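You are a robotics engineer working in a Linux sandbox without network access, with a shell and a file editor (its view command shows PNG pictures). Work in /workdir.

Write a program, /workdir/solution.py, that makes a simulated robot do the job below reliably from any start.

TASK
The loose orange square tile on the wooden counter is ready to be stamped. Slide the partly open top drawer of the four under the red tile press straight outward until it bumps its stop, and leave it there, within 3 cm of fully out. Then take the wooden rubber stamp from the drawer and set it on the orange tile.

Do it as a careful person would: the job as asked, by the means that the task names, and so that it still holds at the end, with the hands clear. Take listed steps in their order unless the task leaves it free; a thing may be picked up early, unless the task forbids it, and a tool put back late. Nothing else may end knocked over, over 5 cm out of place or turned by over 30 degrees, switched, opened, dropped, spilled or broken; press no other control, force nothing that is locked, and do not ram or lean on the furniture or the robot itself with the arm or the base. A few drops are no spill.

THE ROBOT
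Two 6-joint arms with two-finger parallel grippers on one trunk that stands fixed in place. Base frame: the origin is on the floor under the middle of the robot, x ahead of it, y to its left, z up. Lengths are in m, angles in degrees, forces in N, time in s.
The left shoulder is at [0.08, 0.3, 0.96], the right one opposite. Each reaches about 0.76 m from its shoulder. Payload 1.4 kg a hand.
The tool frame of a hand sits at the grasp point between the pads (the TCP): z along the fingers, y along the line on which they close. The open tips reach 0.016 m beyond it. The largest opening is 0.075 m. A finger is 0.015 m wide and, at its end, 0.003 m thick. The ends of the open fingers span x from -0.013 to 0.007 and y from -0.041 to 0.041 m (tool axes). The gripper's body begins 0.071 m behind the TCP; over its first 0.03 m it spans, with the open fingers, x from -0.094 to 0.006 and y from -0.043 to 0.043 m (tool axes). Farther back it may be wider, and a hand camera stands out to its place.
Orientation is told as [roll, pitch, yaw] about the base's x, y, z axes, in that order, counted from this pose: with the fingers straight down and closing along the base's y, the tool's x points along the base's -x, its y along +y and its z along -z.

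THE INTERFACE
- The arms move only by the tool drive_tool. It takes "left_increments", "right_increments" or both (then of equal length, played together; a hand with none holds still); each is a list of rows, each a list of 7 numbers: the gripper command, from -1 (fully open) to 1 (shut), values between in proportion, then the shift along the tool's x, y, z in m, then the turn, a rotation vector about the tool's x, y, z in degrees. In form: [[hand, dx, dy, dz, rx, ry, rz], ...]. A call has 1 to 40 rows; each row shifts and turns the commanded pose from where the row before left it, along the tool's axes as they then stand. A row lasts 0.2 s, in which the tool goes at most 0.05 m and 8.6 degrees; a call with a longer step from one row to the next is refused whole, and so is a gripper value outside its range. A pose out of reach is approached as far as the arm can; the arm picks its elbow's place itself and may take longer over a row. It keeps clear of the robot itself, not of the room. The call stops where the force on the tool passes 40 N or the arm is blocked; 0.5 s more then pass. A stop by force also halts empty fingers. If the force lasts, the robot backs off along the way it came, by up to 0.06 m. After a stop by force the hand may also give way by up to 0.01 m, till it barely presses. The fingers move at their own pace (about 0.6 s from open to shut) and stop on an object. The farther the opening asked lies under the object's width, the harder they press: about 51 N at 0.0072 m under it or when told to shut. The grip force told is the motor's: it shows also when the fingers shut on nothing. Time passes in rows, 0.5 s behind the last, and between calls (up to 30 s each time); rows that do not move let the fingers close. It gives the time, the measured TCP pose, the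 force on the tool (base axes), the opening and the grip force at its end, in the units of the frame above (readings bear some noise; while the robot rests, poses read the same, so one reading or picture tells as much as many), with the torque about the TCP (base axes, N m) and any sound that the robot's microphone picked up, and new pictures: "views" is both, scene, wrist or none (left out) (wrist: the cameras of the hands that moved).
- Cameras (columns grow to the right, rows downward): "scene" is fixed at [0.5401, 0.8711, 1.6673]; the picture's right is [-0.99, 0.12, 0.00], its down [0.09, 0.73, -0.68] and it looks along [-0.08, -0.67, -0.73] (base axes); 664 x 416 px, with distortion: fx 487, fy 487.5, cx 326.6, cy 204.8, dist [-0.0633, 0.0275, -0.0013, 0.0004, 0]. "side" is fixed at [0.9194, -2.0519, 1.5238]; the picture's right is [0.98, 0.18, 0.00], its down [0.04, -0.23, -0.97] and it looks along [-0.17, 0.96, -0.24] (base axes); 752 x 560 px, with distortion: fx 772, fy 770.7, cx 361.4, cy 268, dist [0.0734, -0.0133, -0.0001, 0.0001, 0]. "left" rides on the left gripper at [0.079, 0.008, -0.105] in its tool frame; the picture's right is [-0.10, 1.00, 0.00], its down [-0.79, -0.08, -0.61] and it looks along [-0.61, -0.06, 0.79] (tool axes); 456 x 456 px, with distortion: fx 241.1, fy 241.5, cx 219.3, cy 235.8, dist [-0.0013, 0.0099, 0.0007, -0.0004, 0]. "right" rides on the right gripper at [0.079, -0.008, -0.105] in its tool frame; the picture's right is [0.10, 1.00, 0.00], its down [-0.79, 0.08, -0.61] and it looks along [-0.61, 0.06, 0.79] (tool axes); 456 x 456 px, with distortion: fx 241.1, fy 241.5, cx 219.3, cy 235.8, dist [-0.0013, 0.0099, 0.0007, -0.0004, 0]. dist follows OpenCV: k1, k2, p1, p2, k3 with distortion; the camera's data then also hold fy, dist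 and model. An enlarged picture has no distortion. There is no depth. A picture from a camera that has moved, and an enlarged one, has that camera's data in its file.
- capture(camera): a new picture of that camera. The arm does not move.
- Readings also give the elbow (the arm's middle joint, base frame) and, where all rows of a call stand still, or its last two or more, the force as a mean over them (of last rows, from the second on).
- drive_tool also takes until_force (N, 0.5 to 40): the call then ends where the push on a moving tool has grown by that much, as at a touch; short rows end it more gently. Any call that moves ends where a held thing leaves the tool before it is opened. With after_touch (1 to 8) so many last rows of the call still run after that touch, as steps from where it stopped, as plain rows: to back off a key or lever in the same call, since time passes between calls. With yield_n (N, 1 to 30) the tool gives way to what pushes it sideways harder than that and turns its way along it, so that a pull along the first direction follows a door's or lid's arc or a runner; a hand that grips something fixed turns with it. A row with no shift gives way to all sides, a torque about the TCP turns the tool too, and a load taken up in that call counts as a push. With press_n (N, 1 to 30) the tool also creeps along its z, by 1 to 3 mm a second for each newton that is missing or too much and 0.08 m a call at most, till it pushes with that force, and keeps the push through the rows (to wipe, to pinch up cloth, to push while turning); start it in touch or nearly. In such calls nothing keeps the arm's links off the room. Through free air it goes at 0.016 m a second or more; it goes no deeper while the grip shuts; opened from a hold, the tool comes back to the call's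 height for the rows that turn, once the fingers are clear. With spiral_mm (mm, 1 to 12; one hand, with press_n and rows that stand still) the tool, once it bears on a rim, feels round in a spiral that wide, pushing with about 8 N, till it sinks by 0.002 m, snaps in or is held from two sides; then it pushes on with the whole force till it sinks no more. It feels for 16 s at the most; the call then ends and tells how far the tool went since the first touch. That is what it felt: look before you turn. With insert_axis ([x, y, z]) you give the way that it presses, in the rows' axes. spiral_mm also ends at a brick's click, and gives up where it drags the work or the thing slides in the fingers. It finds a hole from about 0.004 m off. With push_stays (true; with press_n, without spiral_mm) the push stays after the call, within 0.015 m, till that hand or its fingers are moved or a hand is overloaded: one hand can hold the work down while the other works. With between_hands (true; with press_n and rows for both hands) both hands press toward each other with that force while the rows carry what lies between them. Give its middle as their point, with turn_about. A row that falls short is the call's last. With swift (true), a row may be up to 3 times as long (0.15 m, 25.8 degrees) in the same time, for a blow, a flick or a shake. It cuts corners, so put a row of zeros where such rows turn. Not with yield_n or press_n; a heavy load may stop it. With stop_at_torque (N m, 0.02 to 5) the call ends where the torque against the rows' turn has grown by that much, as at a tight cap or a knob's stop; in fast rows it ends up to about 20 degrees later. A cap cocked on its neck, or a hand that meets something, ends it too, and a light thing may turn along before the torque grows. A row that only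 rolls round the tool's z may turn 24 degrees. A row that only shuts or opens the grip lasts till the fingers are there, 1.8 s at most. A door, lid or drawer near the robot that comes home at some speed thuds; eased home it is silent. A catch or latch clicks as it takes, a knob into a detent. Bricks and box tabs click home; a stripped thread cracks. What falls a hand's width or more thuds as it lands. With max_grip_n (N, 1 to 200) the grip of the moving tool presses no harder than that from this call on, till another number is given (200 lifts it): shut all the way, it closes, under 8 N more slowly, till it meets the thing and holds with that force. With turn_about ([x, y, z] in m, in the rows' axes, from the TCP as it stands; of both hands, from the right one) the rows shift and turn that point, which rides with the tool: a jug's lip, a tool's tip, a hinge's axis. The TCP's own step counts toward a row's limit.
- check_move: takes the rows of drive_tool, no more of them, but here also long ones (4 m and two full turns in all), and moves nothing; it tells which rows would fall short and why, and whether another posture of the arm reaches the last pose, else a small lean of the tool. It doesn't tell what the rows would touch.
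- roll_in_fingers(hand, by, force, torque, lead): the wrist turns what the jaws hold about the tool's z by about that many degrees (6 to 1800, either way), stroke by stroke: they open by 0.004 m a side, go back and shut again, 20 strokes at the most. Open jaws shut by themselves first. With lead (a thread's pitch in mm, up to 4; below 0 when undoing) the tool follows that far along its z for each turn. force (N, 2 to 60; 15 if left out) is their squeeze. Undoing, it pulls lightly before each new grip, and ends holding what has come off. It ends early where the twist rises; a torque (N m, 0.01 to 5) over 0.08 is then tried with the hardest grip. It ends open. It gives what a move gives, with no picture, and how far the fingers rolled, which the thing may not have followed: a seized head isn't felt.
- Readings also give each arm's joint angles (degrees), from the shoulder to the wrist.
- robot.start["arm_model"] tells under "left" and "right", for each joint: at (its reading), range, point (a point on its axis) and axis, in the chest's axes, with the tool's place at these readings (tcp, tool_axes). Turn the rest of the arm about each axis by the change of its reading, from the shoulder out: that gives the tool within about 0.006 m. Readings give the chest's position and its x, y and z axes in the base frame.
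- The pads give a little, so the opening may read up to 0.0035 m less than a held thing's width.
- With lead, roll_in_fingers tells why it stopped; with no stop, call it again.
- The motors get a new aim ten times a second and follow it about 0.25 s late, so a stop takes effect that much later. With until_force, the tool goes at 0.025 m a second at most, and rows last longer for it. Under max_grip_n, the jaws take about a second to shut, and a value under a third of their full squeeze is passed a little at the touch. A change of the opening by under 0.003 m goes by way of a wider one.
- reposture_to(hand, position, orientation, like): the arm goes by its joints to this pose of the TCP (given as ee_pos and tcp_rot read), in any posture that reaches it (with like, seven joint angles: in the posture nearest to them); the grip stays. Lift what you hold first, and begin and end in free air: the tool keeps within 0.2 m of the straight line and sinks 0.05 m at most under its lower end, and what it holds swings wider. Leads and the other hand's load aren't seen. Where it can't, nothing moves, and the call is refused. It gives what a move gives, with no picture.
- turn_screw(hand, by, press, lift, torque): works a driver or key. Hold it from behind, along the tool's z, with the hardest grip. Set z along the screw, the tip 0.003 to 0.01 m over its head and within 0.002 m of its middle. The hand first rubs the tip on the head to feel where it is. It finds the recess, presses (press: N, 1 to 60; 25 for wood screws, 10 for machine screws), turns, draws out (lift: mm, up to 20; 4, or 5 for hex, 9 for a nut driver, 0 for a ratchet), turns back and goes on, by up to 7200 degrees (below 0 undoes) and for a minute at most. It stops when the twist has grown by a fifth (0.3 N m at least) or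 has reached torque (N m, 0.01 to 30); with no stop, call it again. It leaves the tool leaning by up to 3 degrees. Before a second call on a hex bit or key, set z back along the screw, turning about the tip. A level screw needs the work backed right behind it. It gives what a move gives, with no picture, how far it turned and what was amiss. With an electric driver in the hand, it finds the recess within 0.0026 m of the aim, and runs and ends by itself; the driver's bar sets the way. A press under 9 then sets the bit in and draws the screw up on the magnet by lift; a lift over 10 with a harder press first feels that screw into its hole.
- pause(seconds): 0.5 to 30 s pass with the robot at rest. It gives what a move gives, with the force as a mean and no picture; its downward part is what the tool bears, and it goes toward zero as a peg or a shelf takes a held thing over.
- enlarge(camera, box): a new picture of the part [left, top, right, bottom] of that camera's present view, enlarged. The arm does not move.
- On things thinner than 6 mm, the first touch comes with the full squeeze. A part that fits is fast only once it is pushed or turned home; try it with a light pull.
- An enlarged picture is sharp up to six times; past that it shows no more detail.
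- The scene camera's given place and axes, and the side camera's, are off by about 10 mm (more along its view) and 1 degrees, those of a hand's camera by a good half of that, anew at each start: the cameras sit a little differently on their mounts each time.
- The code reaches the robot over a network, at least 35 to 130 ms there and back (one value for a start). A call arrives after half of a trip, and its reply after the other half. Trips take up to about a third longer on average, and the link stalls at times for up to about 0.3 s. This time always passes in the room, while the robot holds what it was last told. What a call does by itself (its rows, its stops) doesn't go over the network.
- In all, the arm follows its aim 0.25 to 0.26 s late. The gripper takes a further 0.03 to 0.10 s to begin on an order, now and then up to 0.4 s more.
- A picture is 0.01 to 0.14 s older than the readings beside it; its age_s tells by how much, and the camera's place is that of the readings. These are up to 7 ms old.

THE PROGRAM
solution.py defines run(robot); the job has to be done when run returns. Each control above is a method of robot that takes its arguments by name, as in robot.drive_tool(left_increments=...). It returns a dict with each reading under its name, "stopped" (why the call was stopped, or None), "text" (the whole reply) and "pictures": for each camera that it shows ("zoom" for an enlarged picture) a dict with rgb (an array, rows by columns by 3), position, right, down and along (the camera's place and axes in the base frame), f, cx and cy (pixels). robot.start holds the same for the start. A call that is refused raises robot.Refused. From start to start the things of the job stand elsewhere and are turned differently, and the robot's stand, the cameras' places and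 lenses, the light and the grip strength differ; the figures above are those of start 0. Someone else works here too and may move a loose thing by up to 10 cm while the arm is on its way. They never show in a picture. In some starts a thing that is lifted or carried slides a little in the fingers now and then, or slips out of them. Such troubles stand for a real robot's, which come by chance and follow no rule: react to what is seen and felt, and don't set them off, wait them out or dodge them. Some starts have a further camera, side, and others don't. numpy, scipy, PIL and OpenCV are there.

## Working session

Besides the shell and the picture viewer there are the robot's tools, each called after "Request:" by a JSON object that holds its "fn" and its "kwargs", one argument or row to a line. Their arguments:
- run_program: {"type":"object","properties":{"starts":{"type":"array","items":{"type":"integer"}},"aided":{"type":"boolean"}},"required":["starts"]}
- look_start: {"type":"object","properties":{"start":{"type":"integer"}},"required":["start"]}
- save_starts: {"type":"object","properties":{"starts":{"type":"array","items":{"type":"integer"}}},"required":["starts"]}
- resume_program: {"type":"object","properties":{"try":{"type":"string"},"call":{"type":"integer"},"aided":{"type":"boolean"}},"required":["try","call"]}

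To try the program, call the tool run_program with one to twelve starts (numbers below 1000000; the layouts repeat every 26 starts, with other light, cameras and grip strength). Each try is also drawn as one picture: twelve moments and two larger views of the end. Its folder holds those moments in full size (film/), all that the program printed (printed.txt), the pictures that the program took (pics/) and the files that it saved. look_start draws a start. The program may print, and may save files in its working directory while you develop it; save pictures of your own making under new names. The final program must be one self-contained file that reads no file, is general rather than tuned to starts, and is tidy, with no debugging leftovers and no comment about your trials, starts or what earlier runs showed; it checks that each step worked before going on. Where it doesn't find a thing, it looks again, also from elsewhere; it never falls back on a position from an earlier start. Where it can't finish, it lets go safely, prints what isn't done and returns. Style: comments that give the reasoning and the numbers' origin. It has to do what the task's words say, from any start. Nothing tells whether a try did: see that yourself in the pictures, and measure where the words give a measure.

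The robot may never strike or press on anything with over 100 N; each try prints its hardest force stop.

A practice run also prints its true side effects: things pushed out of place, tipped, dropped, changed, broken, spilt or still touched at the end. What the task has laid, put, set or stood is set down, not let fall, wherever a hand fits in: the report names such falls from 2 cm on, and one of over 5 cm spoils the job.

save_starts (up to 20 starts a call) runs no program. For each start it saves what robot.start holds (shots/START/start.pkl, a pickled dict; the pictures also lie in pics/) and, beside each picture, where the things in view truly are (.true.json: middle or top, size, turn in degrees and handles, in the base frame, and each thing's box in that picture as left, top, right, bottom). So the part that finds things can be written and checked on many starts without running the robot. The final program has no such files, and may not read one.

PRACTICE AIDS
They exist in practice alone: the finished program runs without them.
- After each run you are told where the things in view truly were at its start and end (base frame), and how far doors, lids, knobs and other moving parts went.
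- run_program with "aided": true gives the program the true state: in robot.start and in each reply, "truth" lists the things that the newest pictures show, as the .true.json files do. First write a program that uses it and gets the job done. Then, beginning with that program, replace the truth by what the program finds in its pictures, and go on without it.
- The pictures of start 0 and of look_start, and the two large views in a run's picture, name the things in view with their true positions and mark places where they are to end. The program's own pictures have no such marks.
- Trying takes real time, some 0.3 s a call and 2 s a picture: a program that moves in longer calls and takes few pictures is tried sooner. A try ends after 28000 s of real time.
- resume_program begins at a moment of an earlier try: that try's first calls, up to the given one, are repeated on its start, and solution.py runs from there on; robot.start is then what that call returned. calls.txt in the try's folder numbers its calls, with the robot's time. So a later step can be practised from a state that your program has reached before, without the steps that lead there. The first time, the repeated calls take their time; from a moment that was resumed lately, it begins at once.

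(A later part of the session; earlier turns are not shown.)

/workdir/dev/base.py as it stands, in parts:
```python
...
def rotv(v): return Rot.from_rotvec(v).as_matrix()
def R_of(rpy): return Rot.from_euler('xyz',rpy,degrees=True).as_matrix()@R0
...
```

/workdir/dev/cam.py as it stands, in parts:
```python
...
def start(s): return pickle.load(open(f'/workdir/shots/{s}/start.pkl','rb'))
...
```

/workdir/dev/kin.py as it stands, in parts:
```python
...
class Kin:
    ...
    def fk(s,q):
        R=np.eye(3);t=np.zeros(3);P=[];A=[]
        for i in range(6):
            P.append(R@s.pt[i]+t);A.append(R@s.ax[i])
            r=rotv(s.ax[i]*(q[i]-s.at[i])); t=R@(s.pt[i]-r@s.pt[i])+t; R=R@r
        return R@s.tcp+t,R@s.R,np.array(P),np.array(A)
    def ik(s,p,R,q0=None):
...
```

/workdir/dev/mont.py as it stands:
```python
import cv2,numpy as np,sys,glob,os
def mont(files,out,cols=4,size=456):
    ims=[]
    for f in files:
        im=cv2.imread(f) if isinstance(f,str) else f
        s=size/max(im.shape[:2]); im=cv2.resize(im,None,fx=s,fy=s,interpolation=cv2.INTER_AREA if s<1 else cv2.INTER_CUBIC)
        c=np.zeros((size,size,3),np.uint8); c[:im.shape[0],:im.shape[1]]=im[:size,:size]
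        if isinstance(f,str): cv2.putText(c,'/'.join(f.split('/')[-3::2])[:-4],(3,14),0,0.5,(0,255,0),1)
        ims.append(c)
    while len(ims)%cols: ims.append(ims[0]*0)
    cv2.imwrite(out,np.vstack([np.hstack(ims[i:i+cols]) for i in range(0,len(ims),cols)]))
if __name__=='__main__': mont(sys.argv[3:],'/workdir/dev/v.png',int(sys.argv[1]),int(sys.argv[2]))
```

```bash
cd /workdir/runs/004_start2/pics; ls; python3 ../../../dev/mont.py 4 456 $(ls *_left.png | tail -4) *zoom*.png $(ls *_scene.png | tail -2) $(ls *_side.png | tail -1)
```

```text
028_left.json
028_left.png
028_scene.json
028_scene.png
029_left.json
029_left.png
030_zoom.json
030_zoom.png
031_left.json
031_left.png
032_zoom.json
032_zoom.png
033_left.json
033_left.png
033_scene.json
033_scene.png
034_zoom.json
034_zoom.png
035_left.json
035_left.png
035_scene.json
035_scene.png
036_zoom.json
036_zoom.png
037_side.json
037_side.png
```

View /workdir/dev/v.png

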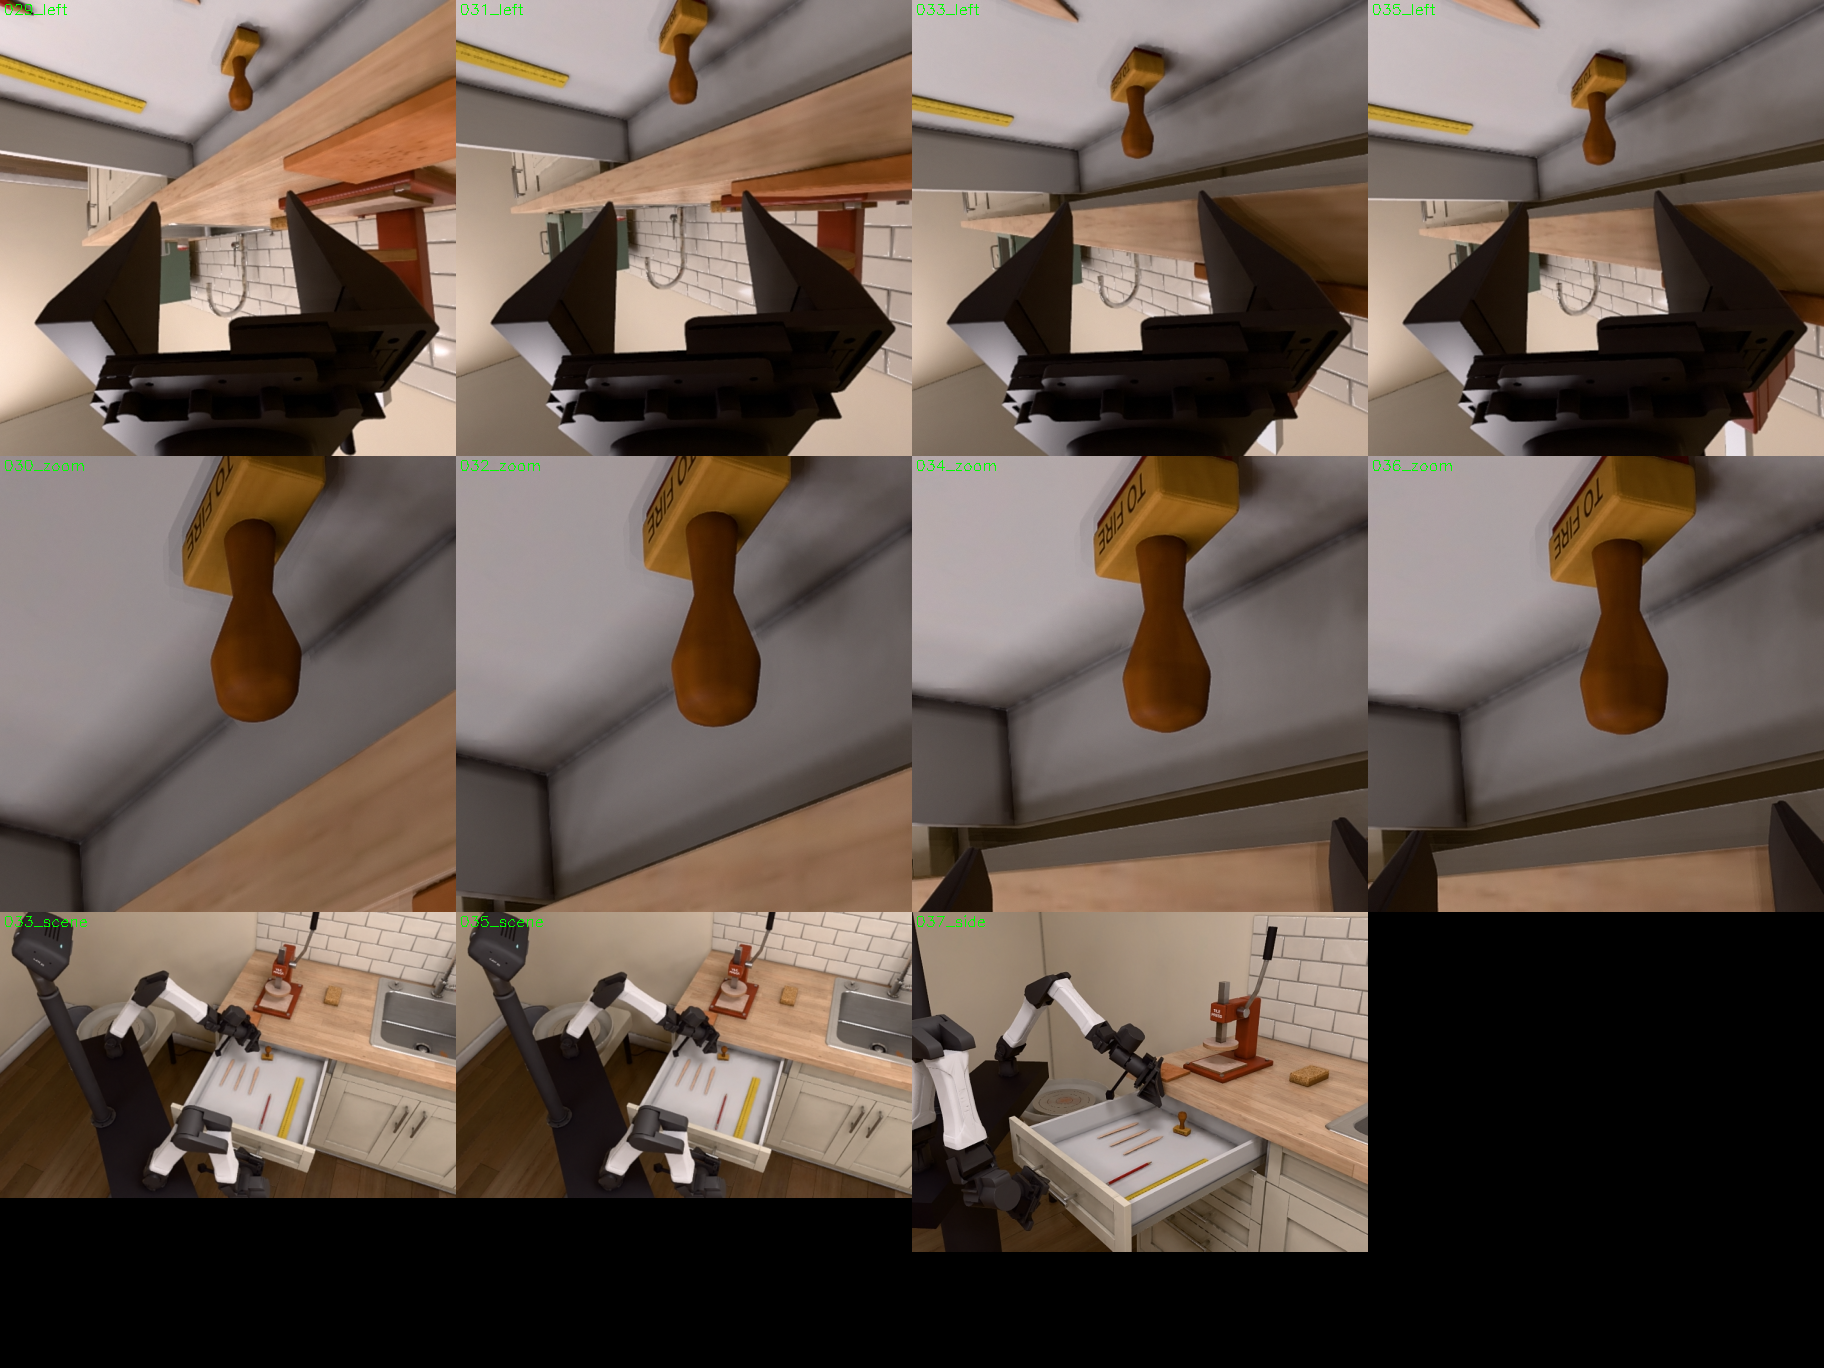

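```bash
cd /workdir; cat > dev/t4.py <<'E'
import sys; sys.path.insert(0,'dev')
from kin import *
np.set_printoptions(precision=4,suppress=True,linewidth=200)
L=pickle.load(open('runs/003_start2/log.pkl','rb')); st=L[0][1]
for h in ('left','right'):
    K=Kin(st,h)
    for tag,r in L[1:-1]:
        if h+'_ee_pos' not in r: continue
        q=np.radians(np.array(r[h+'_joint angles'])[[0,1,3,4,5,6]]); p,R,_,_=K.fk(q)
        print(h,tag,p-r[h+'_ee_pos'],np.degrees(Rot.from_matrix(R@R_of(r[h+'_tcp_rot']).T).as_rotvec()).round(2))
print(L[1][1].keys()); print(L[1][1]['text']); print(L[-1][1].keys())
E
python3 dev/t4.py | cut -c1-400 | awk 'NR%3==0 || NR>22'
cat >> dev/base.py <<'E'
def Rz(az,pit,roll=0):
    az,pit=np.radians([az,pit]); z=np.array([np.cos(az)*np.cos(pit),np.sin(az)*np.cos(pit),-np.sin(pit)]); y=np.array([-np.sin(az),np.cos(az),0])
    return np.c_[np.cross(y,z),y,z]@rotv([0,0,np.radians(roll)])
E
cat > dev/t5.py <<'E'
import sys; sys.path.insert(0,'dev')
from kin import *; from base import Rz
st=pickle.load(open('shots/0/start.pkl','rb'))
K=Kin(st,'left')
for p,R in [((0.38,0.32,1.08),Rz(0,55)),((0.42,0.28,1.10),Rz(-5,50)),((0.42,0.18,1.05),Rz(-20,55)),((0.45,0.12,1.0),Rz(-10,55)),((0.48,0.10,1.0),Rz(10,50))]:
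    q,e=K.ik(np.array(p),R); print(p,np.degrees(q).round(),round(e,4))
K=Kin(st,'right')
for p,R in [((0.42,-0.2,0.98),Rz(35,45)),((0.40,-0.2,1.05),Rz(35,50)),((0.36,-0.35,1.05),Rz(20,45))]:
    q,e=K.ik(np.array(p),R); print(p,np.degrees(q).round(),round(e,4))
E
python3 dev/t5.py
```

```text
left L3 [ 0.0001 -0.0001 -0.    ] [-0.01 -0.02 -0.04]
left R2 [ 0.0004 -0.      0.    ] [ 0.   -0.03 -0.03]
left R5 [ 0.0001 -0.0002  0.0001] [ 0.   -0.03 -0.03]
left pull [ 0.0002 -0.0004  0.0002] [ 0.   -0.02 -0.03]
left pull [ 0.0001 -0.0004 -0.0002] [ 0.01 -0.02 -0.03]
left back [ 0.0001 -0.0003  0.0004] [ 0.01 -0.03 -0.03]
left L7 [-0.0001 -0.0004 -0.0001] [ 0.08  0.01 -0.02]
right L1 [ 0.0003 -0.0002  0.0005] [-0.   0.  -0.1]
right L2 [ 0.0003 -0.0002  0.0005] [-0.   0.  -0.1]
right L3 [ 0.0003 -0.0002  0.0005] [-0.   0.  -0.1]
right L4 [ 0.0003 -0.0002  0.0004] [-0.   0.  -0.1]
right R1 [-0.0003 -0.0004 -0.0004] [ 0.02  0.09 -0.02]
right R2 [ 0.0002 -0.      0.    ] [-0.01 -0.    0.02]
right R3 [ 0.0003 -0.0006 -0.0001] [ 0.   -0.07 -0.03]
right R4 [-0.0001 -0.0005  0.0002] [ 0.03  0.06 -0.05]
right R5 [-0.0003  0.0004  0.0003] [ 0.02 -0.05  0.08]
right R6 [-0.     -0.0004 -0.0003] [-0.05  0.07 -0.01]
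right R7 [ 0.0002 -0.0003  0.0004] [ 0.05 -0.04  0.01]
right pull [0.0004 0.     0.0009] [ 0.03 -0.1   0.02]
right pull [0.0002 0.0002 0.0003] [ 0.01 -0.09  0.04]
right pull [-0.0001 -0.0001 -0.0001] [0.03 0.04 0.04]
right pull [-0.      0.0002  0.0002] [ 0.03 -0.04 -0.02]
right pull [-0.0004 -0.0001  0.0002] [ 0.05  0.1  -0.02]
right open [-0.0002 -0.0001  0.0001] [-0.   -0.02  0.04]
right back [-0.0001  0.0001  0.    ] [ 0.03 -0.02  0.08]
right L5 [-0.0005  0.0005 -0.0002] [ 0.02 -0.    0.08]
right L6 [-0.0005  0.0005 -0.0002] [ 0.02 -0.    0.08]
right L7 [-0.0005 -0.     -0.0002] [ 0.02 -0.   -0.02]
right L8 [-0.0005 -0.     -0.0003] [-0.05  0.07 -0.03]
dict_keys(['stopped', 'text', 'time_s', 'left_ee_pos', 'left_tcp_rot', 'left_force', 'left_ft_torque', 'left_width', 'left_grasp_force', 'left_joint angles', 'left_elbow', 'right_ee_pos', 'right_tcp_rot', 'right_force', 'right_ft_torque', 'right_width', 'right_grasp_force', 'right_joint angles', 'right_elbow', "left joints allow a turn about the tool's z of", 'chest position', 'chest axes', 'truth
time_s: 1.6
left_ee_pos: [0.3601, 0.3173, 1.046]
left_tcp_rot: [0.2, -14.3, 0.0]
left_force: [-0.8, -0.7, -1.5]
left_ft_torque: [0.03, -0.06, 0.05]
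left_width: 0.0749
left_grasp_force: 0.2
left_joint angles: [-3.1, 4.4, 0.0, 84.0, 77.2, 89.4, -3.1]
left_elbow: [0.1003, 0.3031, 1.2221]
right_ee_pos: [0.399, -0.2996, 0.884]
right_tcp_rot: [-0.4, -0.5, 0.6]
right_force: [-0.4, -0.4, -0.1]
right_ft_torque: [0.0, 0.01, 0.02]
right_width: 0.075
right_grasp_force: 0.1
right_joint angles: [0.3, 26.8, 0.0, 93.2, 59.5, 90.4, -0.2]
right_elbow: [0.203, -0.2967, 1.1938]
left joints allow a turn about the tool's z of: [120.0, -130.0]
chest position: [-0.0, -0.0002, 0.9601]
chest axes: [[1.0, 0.0, 0.0], [0.0, 1.0, 0.0], [0.0, 0.0, 1.0]]
dict_keys(['stopped', 'text', 'taken', 'truth', 'pictures'])
(0.38, 0.32, 1.08) [-4. -9. 94. 60. 87. -4.] 0.0
(0.42, 0.28, 1.1) [ 3. -3. 87. 57. 89. -2.] 0.0
(0.42, 0.18, 1.05) [18.  2. 90. 52. 89. -2.] 0.0
(0.45, 0.12, 1.0) [ 27.  13.  89.  44. 100.  14.] 0.0
(0.48, 0.1, 1.0) [ 31.  21.  79.  47. 115.  34.] 0.0
(0.42, -0.2, 0.98) [ 10.  -5. 118.  25.  73. -18.] 0.0
(0.4, -0.2, 1.05) [ 12.  -6. 100.  48.  75. -18.] 0.0
(0.36, -0.35, 1.05) [-20. -18. 111.  49.  63. -31.] 0.0
```

```bash
cd /workdir; cat > dev/base2.py <<'E'
import numpy as np, pickle, cv2
from scipy.spatial.transform import Rotation as Rot
np.set_printoptions(precision=3,suppress=True,linewidth=200)
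R0=np.diag([-1.,1,-1]); UP=np.array([0,0,1.])
def rotv(v): return cv2.Rodrigues(np.array(v,float))[0]
def logR(R): return Rot.from_matrix(R).as_rotvec()
def R_of(rpy): return Rot.from_euler('xyz',rpy,degrees=True).as_matrix()@R0
def Rz(az,pit,roll=0):
    az,pit=np.radians([az,pit]); z=np.array([np.cos(az)*np.cos(pit),np.sin(az)*np.cos(pit),-np.sin(pit)]); y=np.array([-np.sin(az),np.cos(az),0])
    return np.c_[np.cross(y,z),y,z]@rotv([0,0,np.radians(roll)])
LOG=[]
class Arm:
    def __init__(s,robot,hand):
        s.robot=robot; s.hand=hand; start=robot.start; s.read(start); s.g=-1.
        m=start['arm_model'][hand]; idx=[0,1,3,4,5,6]
        C=np.array(start['chest axes']).T; c=np.array(start['chest position'])
        s.at=np.radians(np.array(m['at'])[idx]); s.rng=np.radians(np.array(m['range'])[idx])
        s.pt=np.array(m['point'])[idx]@C.T+c; s.ax=np.array(m['axis'])[idx]@C.T; s.ax/=np.linalg.norm(s.ax,axis=1)[:,None]
        s.tcp=C@np.array(m['tcp'])+c; s.Rt=Rot.from_matrix(C@np.array(m['tool_axes']).T).as_matrix()
    def fk(s,q):
        R=np.eye(3);t=np.zeros(3);P=[];A=[]
        for i in range(6):
            P.append(R@s.pt[i]+t);A.append(R@s.ax[i])
            r=rotv(s.ax[i]*(q[i]-s.at[i])); t=R@(s.pt[i]-r@s.pt[i])+t; R=R@r
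        return R@s.tcp+t,R@s.Rt,np.array(P),np.array(A)
    def ik(s,p,R,q0=None):
        q=(s.at if q0 is None else q0).copy()
        for it in range(40):
            pp,RR,P,A=s.fk(q)
            e=np.r_[p-pp,0.3*logR(R@RR.T)]
            if np.linalg.norm(e)<1e-4: break
            J=np.vstack([np.cross(A,pp-P).T,0.3*A.T])
            dq=np.linalg.solve(J.T@J+1e-4*np.eye(6),J.T@e); dq*=min(1,0.3/abs(dq).max())
            q=np.clip(q+dq,s.rng[:,0],s.rng[:,1])
        return q,np.linalg.norm(e)
    def margin(s,q): return np.degrees(np.min(np.r_[q-s.rng[:,0],s.rng[:,1]-q,q[2]-np.radians(15)]))
    def read(s,r):
        s.r=r; s.p=np.array(r[s.hand+'_ee_pos']); s.R=R_of(r[s.hand+'_tcp_rot']); s.q=np.radians(np.array(r[s.hand+'_joint angles'])[[0,1,3,4,5,6]])
    def play(s,poses,g=None,views='none',still=0,tag='',**kw):
        s.g=s.g if g is None else g
        rows=[[float(s.g),*map(float,a[1].T@(b[0]-a[0])),*map(float,np.degrees(logR(a[1].T@b[1])))] for a,b in zip(poses,poses[1:])]+[[s.g,0,0,0,0,0,0]]*still
        while rows:
            r=s.robot.drive_tool(**{s.hand+'_increments':rows[:40]},views=views if len(rows)<=40 else 'none',**kw); rows=rows[40:]
            if r['stopped']: break
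        s.read(r); p,R=poses[-1]
        print(tag,s.hand,'t',r['time_s'],'got',s.p,'err',s.p-p,'rot err',np.degrees(logR(s.R@R.T)).round(1),'F',r[s.hand+'_force'],'w',r[s.hand+'_width'],'q',np.degrees(s.q).round(),r['stopped'])
        LOG.append((tag,r))
        return r
    def line(s,p,R=None,step=0.035,ang=7,**kw):
        R=s.R if R is None else R; rv=logR(s.R.T@R)
        n=max(1,int(np.ceil(max(np.linalg.norm(p-s.p)/step,np.degrees(np.linalg.norm(rv))/ang))))
        return s.play([(s.p+(p-s.p)*i/n,s.R@rotv(rv*i/n)) for i in range(n+1)],**kw)
    def swing(s,p,R,**kw):
        q,e=s.ik(np.array(p),R,s.q); assert e<0.002,(p,e)
        for n in range(1,200):
            P=[s.fk(s.q+(q-s.q)*i/n)[:2] for i in range(n+1)]
            if all(np.linalg.norm(a[0]-b[0])<0.04 and np.linalg.norm(logR(a[1].T@b[1]))<0.13 for a,b in zip(P,P[1:])): break
        return s.play(P,**kw)
def save(): pickle.dump(LOG,open('log.pkl','wb'))
def truth(r,name):
    t=r['truth']; t=t['things'] if isinstance(t,dict) else t
    for x in t:
        if x['name']==name: return x
E
cat > dev/e3.py <<'E'
def run(robot):
    LOG.append(('start',robot.start))
    L=Arm(robot,'left'); Rr=Arm(robot,'right')
    d=truth(robot.start,'top counter drawer'); h=np.array(d['handles'][0]); inn=-np.array(d['axis']); inn/=np.linalg.norm(inn); left=np.cross(UP,inn)
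    try:
        L.line(L.p+[-0.03,0.01,0.12],tag='Lup')
        L.swing([0.42,0.30,1.10],Rz(-5,52),views='wrist',tag='L1',still=1)
        Rr.swing([0.42,-0.2,0.98],Rz(35,48),views='wrist',tag='R1',still=1)
        best=None
        for az in (45,35):
          for pit in (20,25,30,35):
            for off in (0,-0.03):
                R=Rz(az,pit,90); q=None; m=99
                for dd in (0.39,0.2,0):
                    q,e=Rr.ik(h+left*off-inn*dd,R,q); m=min(m,Rr.margin(q) if e<0.001 else -1)
                sc=min(m,20)-abs(az-45)*0.5-abs(pit-25)*0.1+off*30
                if best is None or sc>best[0]: best=(sc,m,az,pit,off)
        print('plan',best); _,_,az,pit,off=best
        R=Rz(az,pit,90); z=R[:,2]; g=h+left*off
        Rr.swing(g-z*0.15,R,views='wrist',tag='R2',still=1)
        Rr.line(g-z*0.06,R,views='wrist',tag='R3',g=-0.5,still=1)
        Rr.line(g+z*0.003,R,step=0.015,tag='R4',until_force=15)
        r=Rr.line(Rr.p,g=1,still=4,tag='R5',views='wrist'); p0=Rr.p
        r=Rr.line(Rr.p-inn*0.34,step=0.015,tag='pull',yield_n=8)
        r=Rr.line(Rr.p-inn*0.08,step=0.005,tag='pull',until_force=15); print('pulled',np.linalg.norm(Rr.p-p0))
        r=Rr.line(Rr.p,g=-0.5,still=3,tag='open')
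        r=Rr.line(Rr.p-z*0.04,tag='back',step=0.02)
        r=Rr.line(Rr.p+UP*0.13,tag='up',step=0.03)
        Rr.swing([0.36,-0.33,1.08],Rz(30,55),views='wrist',tag='R6',still=1,g=-1)
        o=h+inn*0.1
        L.swing([o[0]-0.27,o[1]+0.07,1.05],Rz(-15,58),views='both',tag='L2',still=1)
        r=L.swing([o[0]-0.25,o[1]-0.04,0.98],Rz(5,55),views='wrist',tag='L3',still=1)
    finally: save()
E
cat dev/base2.py dev/e3.py > solution.py
```

```text
(no output)
```

Request:
{"fn": "run_program", "kwargs": {
  "starts": [0,25],
  "aided": true
}}

```text
start 0: the program ran to its end; ended at 35 s after 15 calls; force stops 0; side effects: none; picture: runs/005_start0/film.png
truly, at the start (base frame, m): top counter drawer middle [0.784, 0.242, 0.779], slid to 0.1 (shut 0.0, open 0.475); rubber stamp middle [0.957, 0.362, 0.795], turned 34.0 degrees; terracotta tile middle [0.627, 0.407, 0.915], turned -14.0 degrees; round-end wooden modelling tool middle [0.743, 0.428, 0.762], turned 45.0 degrees; pointed wooden modelling tool middle [0.786, 0.385, 0.762], turned 47.0 degrees; press ram middle [0.785, 0.318, 1.048], slid to -0.0 (shut 0.0, open 0.05); pencil middle [0.795, 0.182, 0.763], turned 48.0 degrees
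truly, at the end (base frame, m): top counter drawer middle [0.519, -0.023, 0.779], slid to 0.475 (shut 0.0, open 0.475); rubber stamp middle [0.692, 0.097, 0.795], turned 34.0 degrees; terracotta tile middle [0.627, 0.407, 0.915], turned -14.0 degrees; round-end wooden modelling tool middle [0.478, 0.163, 0.762], turned 45.0 degrees; pointed wooden modelling tool middle [0.52, 0.12, 0.762], turned 47.0 degrees; slant-end wooden modelling tool middle [0.563, 0.078, 0.762], turned 49.0 degrees; pencil middle [0.53, -0.083, 0.763], turned 48.0 degrees; ruler middle [0.636, -0.104, 0.761], turned 45.0 degrees; press ram middle [0.785, 0.318, 1.048], slid to -0.0 (shut 0.0, open 0.05)
truly, parts that move: top counter drawer slides from 0 (shut) to 475 (open) mm: 100 at the start, 100 to 475 on the way, 475 at the end; press ram slides from 0 (shut) to 50 (open) mm: -0 at the start, -0 to -0 on the way, -0 at the end; second counter drawer slides from 0 (shut) to 475 (open) mm: 0 at the start, 0 to 0 on the way, 0 at the end
] w 0.075 q [-2. 18. 79. 83. 90. -2.] None
L1 left t 3.4 got [0.419 0.303 1.105] err [-0.001  0.003  0.005] rot err [ 0.1 -0.3  0.5] F [6.5, -1.0, 5.6] w 0.075 q [-2. -2. 83. 61. 86. -5.] None
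R1 right t 5.8 got [ 0.421 -0.202  0.978] err [ 0.001 -0.002 -0.002] rot err [-0.2  0.6 -0.7] F [2.1, 0.3, 1.0] w 0.0751 q [ 10.  -3. 114.  30.  74. -18.] None
plan (18.1, np.float64(20.3010050420214), 45, 35, -0.03)
R2 right t 9.2 got [ 0.542 -0.038  0.888] err [-0.002  0.001  0.006] rot err [-0.1 -1.   0.3] F [-1.8, -0.2, 1.0] w 0.0751 q [ 18.  36. 104. -12.  68.  73.] None
R3 right t 10.6 got [0.597 0.015 0.835] err [0.    0.002 0.005] rot err [ 0.4 -0.8  0.4] F [-5.7, -2.5, 1.0] w 0.0559 q [ 22.  55.  82. -11.  71.  76.] None
R4 right t 13.8 got [0.634 0.049 0.793] err [ 0.001 -0.001 -0.001] rot err [ 0.1 -0.1  0.4] F [-8.2, -3.9, 1.7] w 0.0559 q [24. 71. 59. -3. 72. 77.] None
R5 right t 16.0 got [0.636 0.05  0.796] err [0.002 0.001 0.003] rot err [ 1.6  1.9 -1.8] F [-2.4, -1.0, 1.7] w 0.0109 q [23. 71. 58. -3. 72. 80.] None
pull right t 21.3 got [ 0.401 -0.192  0.794] err [ 0.006 -0.001 -0.002] rot err [0.2 0.2 0. ] F [3.4, 5.0, -0.8] w 0.0108 q [ -4.  32. 146. -40.  51.  59.] None
pull right t 24.3 got [ 0.372 -0.22   0.795] err [0.028 0.028 0.   ] rot err [0.2 0.3 0.1] F [-1.4, 1.1, -0.8] w 0.0108 q [-11.  29. 151. -37.  46.  52.] stopped in row 12 (right hand): the force on the tool changed by as much as was asked; the commanded pose now lies on the row's line, as far along as the tool got
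pulled 0.3773503544453086
open right t 26.1 got [ 0.372 -0.221  0.794] err [-0.    -0.001 -0.   ] rot err [-0.1 -0.1 -0. ] F [-0.2, 1.3, 0.9] w 0.0566 q [-12.  29. 151. -37.  46.  52.] None
back right t 27.1 got [ 0.351 -0.244  0.815] err [ 0.002  0.    -0.002] rot err [-0.1  0.3 -0.1] F [3.9, 0.5, -5.0] w 0.0566 q [-18.  20. 153. -25.  43.  44.] None
up right t 28.8 got [ 0.347 -0.244  0.942] err [-0.003  0.    -0.003] rot err [ 0.2  0.4 -0.1] F [1.2, 1.0, -2.8] w 0.0566 q [-18. -10. 142.  17.  43.  44.] None
R6 right t 32.0 got [ 0.358 -0.331  1.086] err [-0.002 -0.001  0.006] rot err [ 0.2 -1.  -0. ] F [-2.0, 0.7, -2.2] w 0.075 q [-14.  -8.  91.  69.  66. -38.] None
L2 left t 33.4 got [0.409 0.209 1.054] err [-0.002 -0.     0.004] rot err [-0.3 -0.5 -0.2] F [-2.6, 1.2, -0.3] w 0.075 q [14.  0. 90. 56. 89. -1.] None
L3 left t 35.1 got [0.431 0.1   0.98 ] err [-0.     0.001 -0.   ] rot err [ 0.1  0.2 -0.2] F [-0.3, -0.2, 0.4] w 0.075 q [ 33.  15.  91.  46. 111.  33.] None

start 25: the program ran to its end; ended at 36 s after 15 calls; force stops 0; side effects: none; picture: runs/005_start25/film.png
truly, at the start (base frame, m): top counter drawer middle [0.89, 0.207, 0.779], slid to 0.1 (shut 0.0, open 0.475); rubber stamp middle [1.015, 0.305, 0.795], turned 37.0 degrees; terracotta tile middle [0.675, 0.318, 0.915], turned -48.0 degrees
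truly, at the end (base frame, m): top counter drawer middle [0.625, -0.058, 0.779], slid to 0.475 (shut 0.0, open 0.475); rubber stamp middle [0.75, 0.04, 0.795], turned 37.0 degrees; terracotta tile middle [0.675, 0.318, 0.915], turned -48.0 degrees; round-end wooden modelling tool middle [0.465, 0.008, 0.762], turned 45.0 degrees; pointed wooden modelling tool middle [0.508, -0.034, 0.762], turned 47.0 degrees; slant-end wooden modelling tool middle [0.55, -0.076, 0.762], turned 49.0 degrees; pencil middle [0.636, -0.118, 0.763], turned 48.0 degrees; ruler middle [0.742, -0.139, 0.761], turned 45.0 degrees; press ram middle [0.891, 0.283, 1.048], slid to -0.0 (shut 0.0, open 0.05)
truly, parts that move: top counter drawer slides from 0 (shut) to 475 (open) mm: 100 at the start, 100 to 475 on the way, 475 at the end; press ram slides from 0 (shut) to 50 (open) mm: -0 at the start, -0 to -0 on the way, -0 at the end; second counter drawer slides from 0 (shut) to 475 (open) mm: 0 at the start, 0 to 0 on the way, 0 at the end
. 84. 91. -2.] None
L1 left t 3.3 got [0.42  0.3   1.103] err [0.    0.    0.003] rot err [-0.2 -0.1  0.1] F [2.3, -0.7, 1.5] w 0.0749 q [-1. -1. 83. 60. 86. -5.] None
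R1 right t 5.7 got [ 0.42  -0.204  0.98 ] err [ 0.    -0.004 -0.   ] rot err [-0.4  0.8 -0.9] F [2.8, -0.4, 1.6] w 0.0752 q [ 10.  -3. 114.  30.  74. -18.] None
plan (np.float64(9.596969939564048), np.float64(15.096969939564048), 35, 20, 0)
R2 right t 9.2 got [ 0.598 -0.045  0.852] err [-0.002  0.003  0.005] rot err [-0.1 -0.7  0.7] F [-4.7, -1.7, 3.0] w 0.0752 q [ 16.  51. 103. -44.  72.  83.] None
R3 right t 10.6 got [0.67  0.002 0.823] err [0.    0.002 0.006] rot err [ 0.6 -0.9  0.5] F [-6.6, -3.3, 3.3] w 0.0559 q [ 19.  69.  72. -31.  74.  84.] None
R4 right t 14.0 got [0.729 0.039 0.831] err [0.011 0.004 0.036] rot err [ 2.1 -5.1  0.1] F [-3.1, -2.3, 3.5] w 0.0565 q [ 21.  91.  26. -13.  76.  85.] None
R5 right t 16.0 got [0.725 0.039 0.812] err [-0.004  0.    -0.02 ] rot err [-1.8  1.5 -0.2] F [-10.5, -4.4, 4.5] w 0.0118 q [ 21.  92.  27. -12.  77.  84.] None
pull right t 21.1 got [ 0.487 -0.207  0.805] err [ 0.003 -0.006 -0.007] rot err [-4.3  1.3 -1.5] F [5.0, 1.5, -7.8] w 0.0118 q [ -5.  45. 138. -69.  56.  71.] None
pull right t 24.5 got [ 0.457 -0.24   0.802] err [ 0.026  0.023 -0.003] rot err [-1.   0.1 -0.2] F [0.5, 1.2, 0.5] w 0.0118 q [-11.  44. 144. -70.  51.  66.] stopped in row 14 (right hand): the force on the tool changed by as much as was asked; the commanded pose now lies on the row's line, as far along as the tool got
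pulled 0.387269892968715
open right t 26.4 got [ 0.457 -0.24   0.802] err [0. 0. 0.] rot err [0. 0. 0.] F [0.9, 0.3, -1.9] w 0.0557 q [-11.  44. 144. -70.  51.  66.] None
back right t 27.4 got [ 0.424 -0.263  0.813] err [-0.002 -0.001 -0.002] rot err [ 0.4  0.6 -0.2] F [1.6, 1.2, -2.9] w 0.0557 q [-18.  39. 151. -69.  45.  62.] None
up right t 28.9 got [ 0.421 -0.263  0.941] err [-0.004  0.    -0.002] rot err [ 0.2  0.6 -0. ] F [0.4, 0.7, -3.2] w 0.0557 q [-18.   1. 148. -28.  45.  62.] None
R6 right t 32.5 got [ 0.361 -0.33   1.079] err [ 0.001  0.    -0.001] rot err [0.8 0.  0. ] F [0.3, 0.5, -2.7] w 0.0749 q [-14.  -7.  92.  69.  66. -38.] None
L2 left t 34.3 got [0.515 0.175 1.052] err [-0.001  0.002  0.002] rot err [-0.2 -0.5 -0.2] F [-6.6, 1.7, -4.1] w 0.0749 q [15. 28. 56. 64. 90.  0.] None
L3 left t 36.0 got [0.537 0.061 0.981] err [ 0.    -0.003  0.001] rot err [-0.1  0.1 -0.1] F [-11.4, 7.8, -5.9] w 0.0749 q [ 30.  43.  48.  59. 109.  30.] None
```

```bash
cd /workdir; sed -i 's/^LOG=\[\]/LOG=[]\nimport builtins\ndef print(*a):\n    with open("dbg.txt","a") as f: builtins.print(*a,file=f)/' dev/base2.py; cat dev/base2.py dev/e3.py > solution.py
```

```text
(no output)
```

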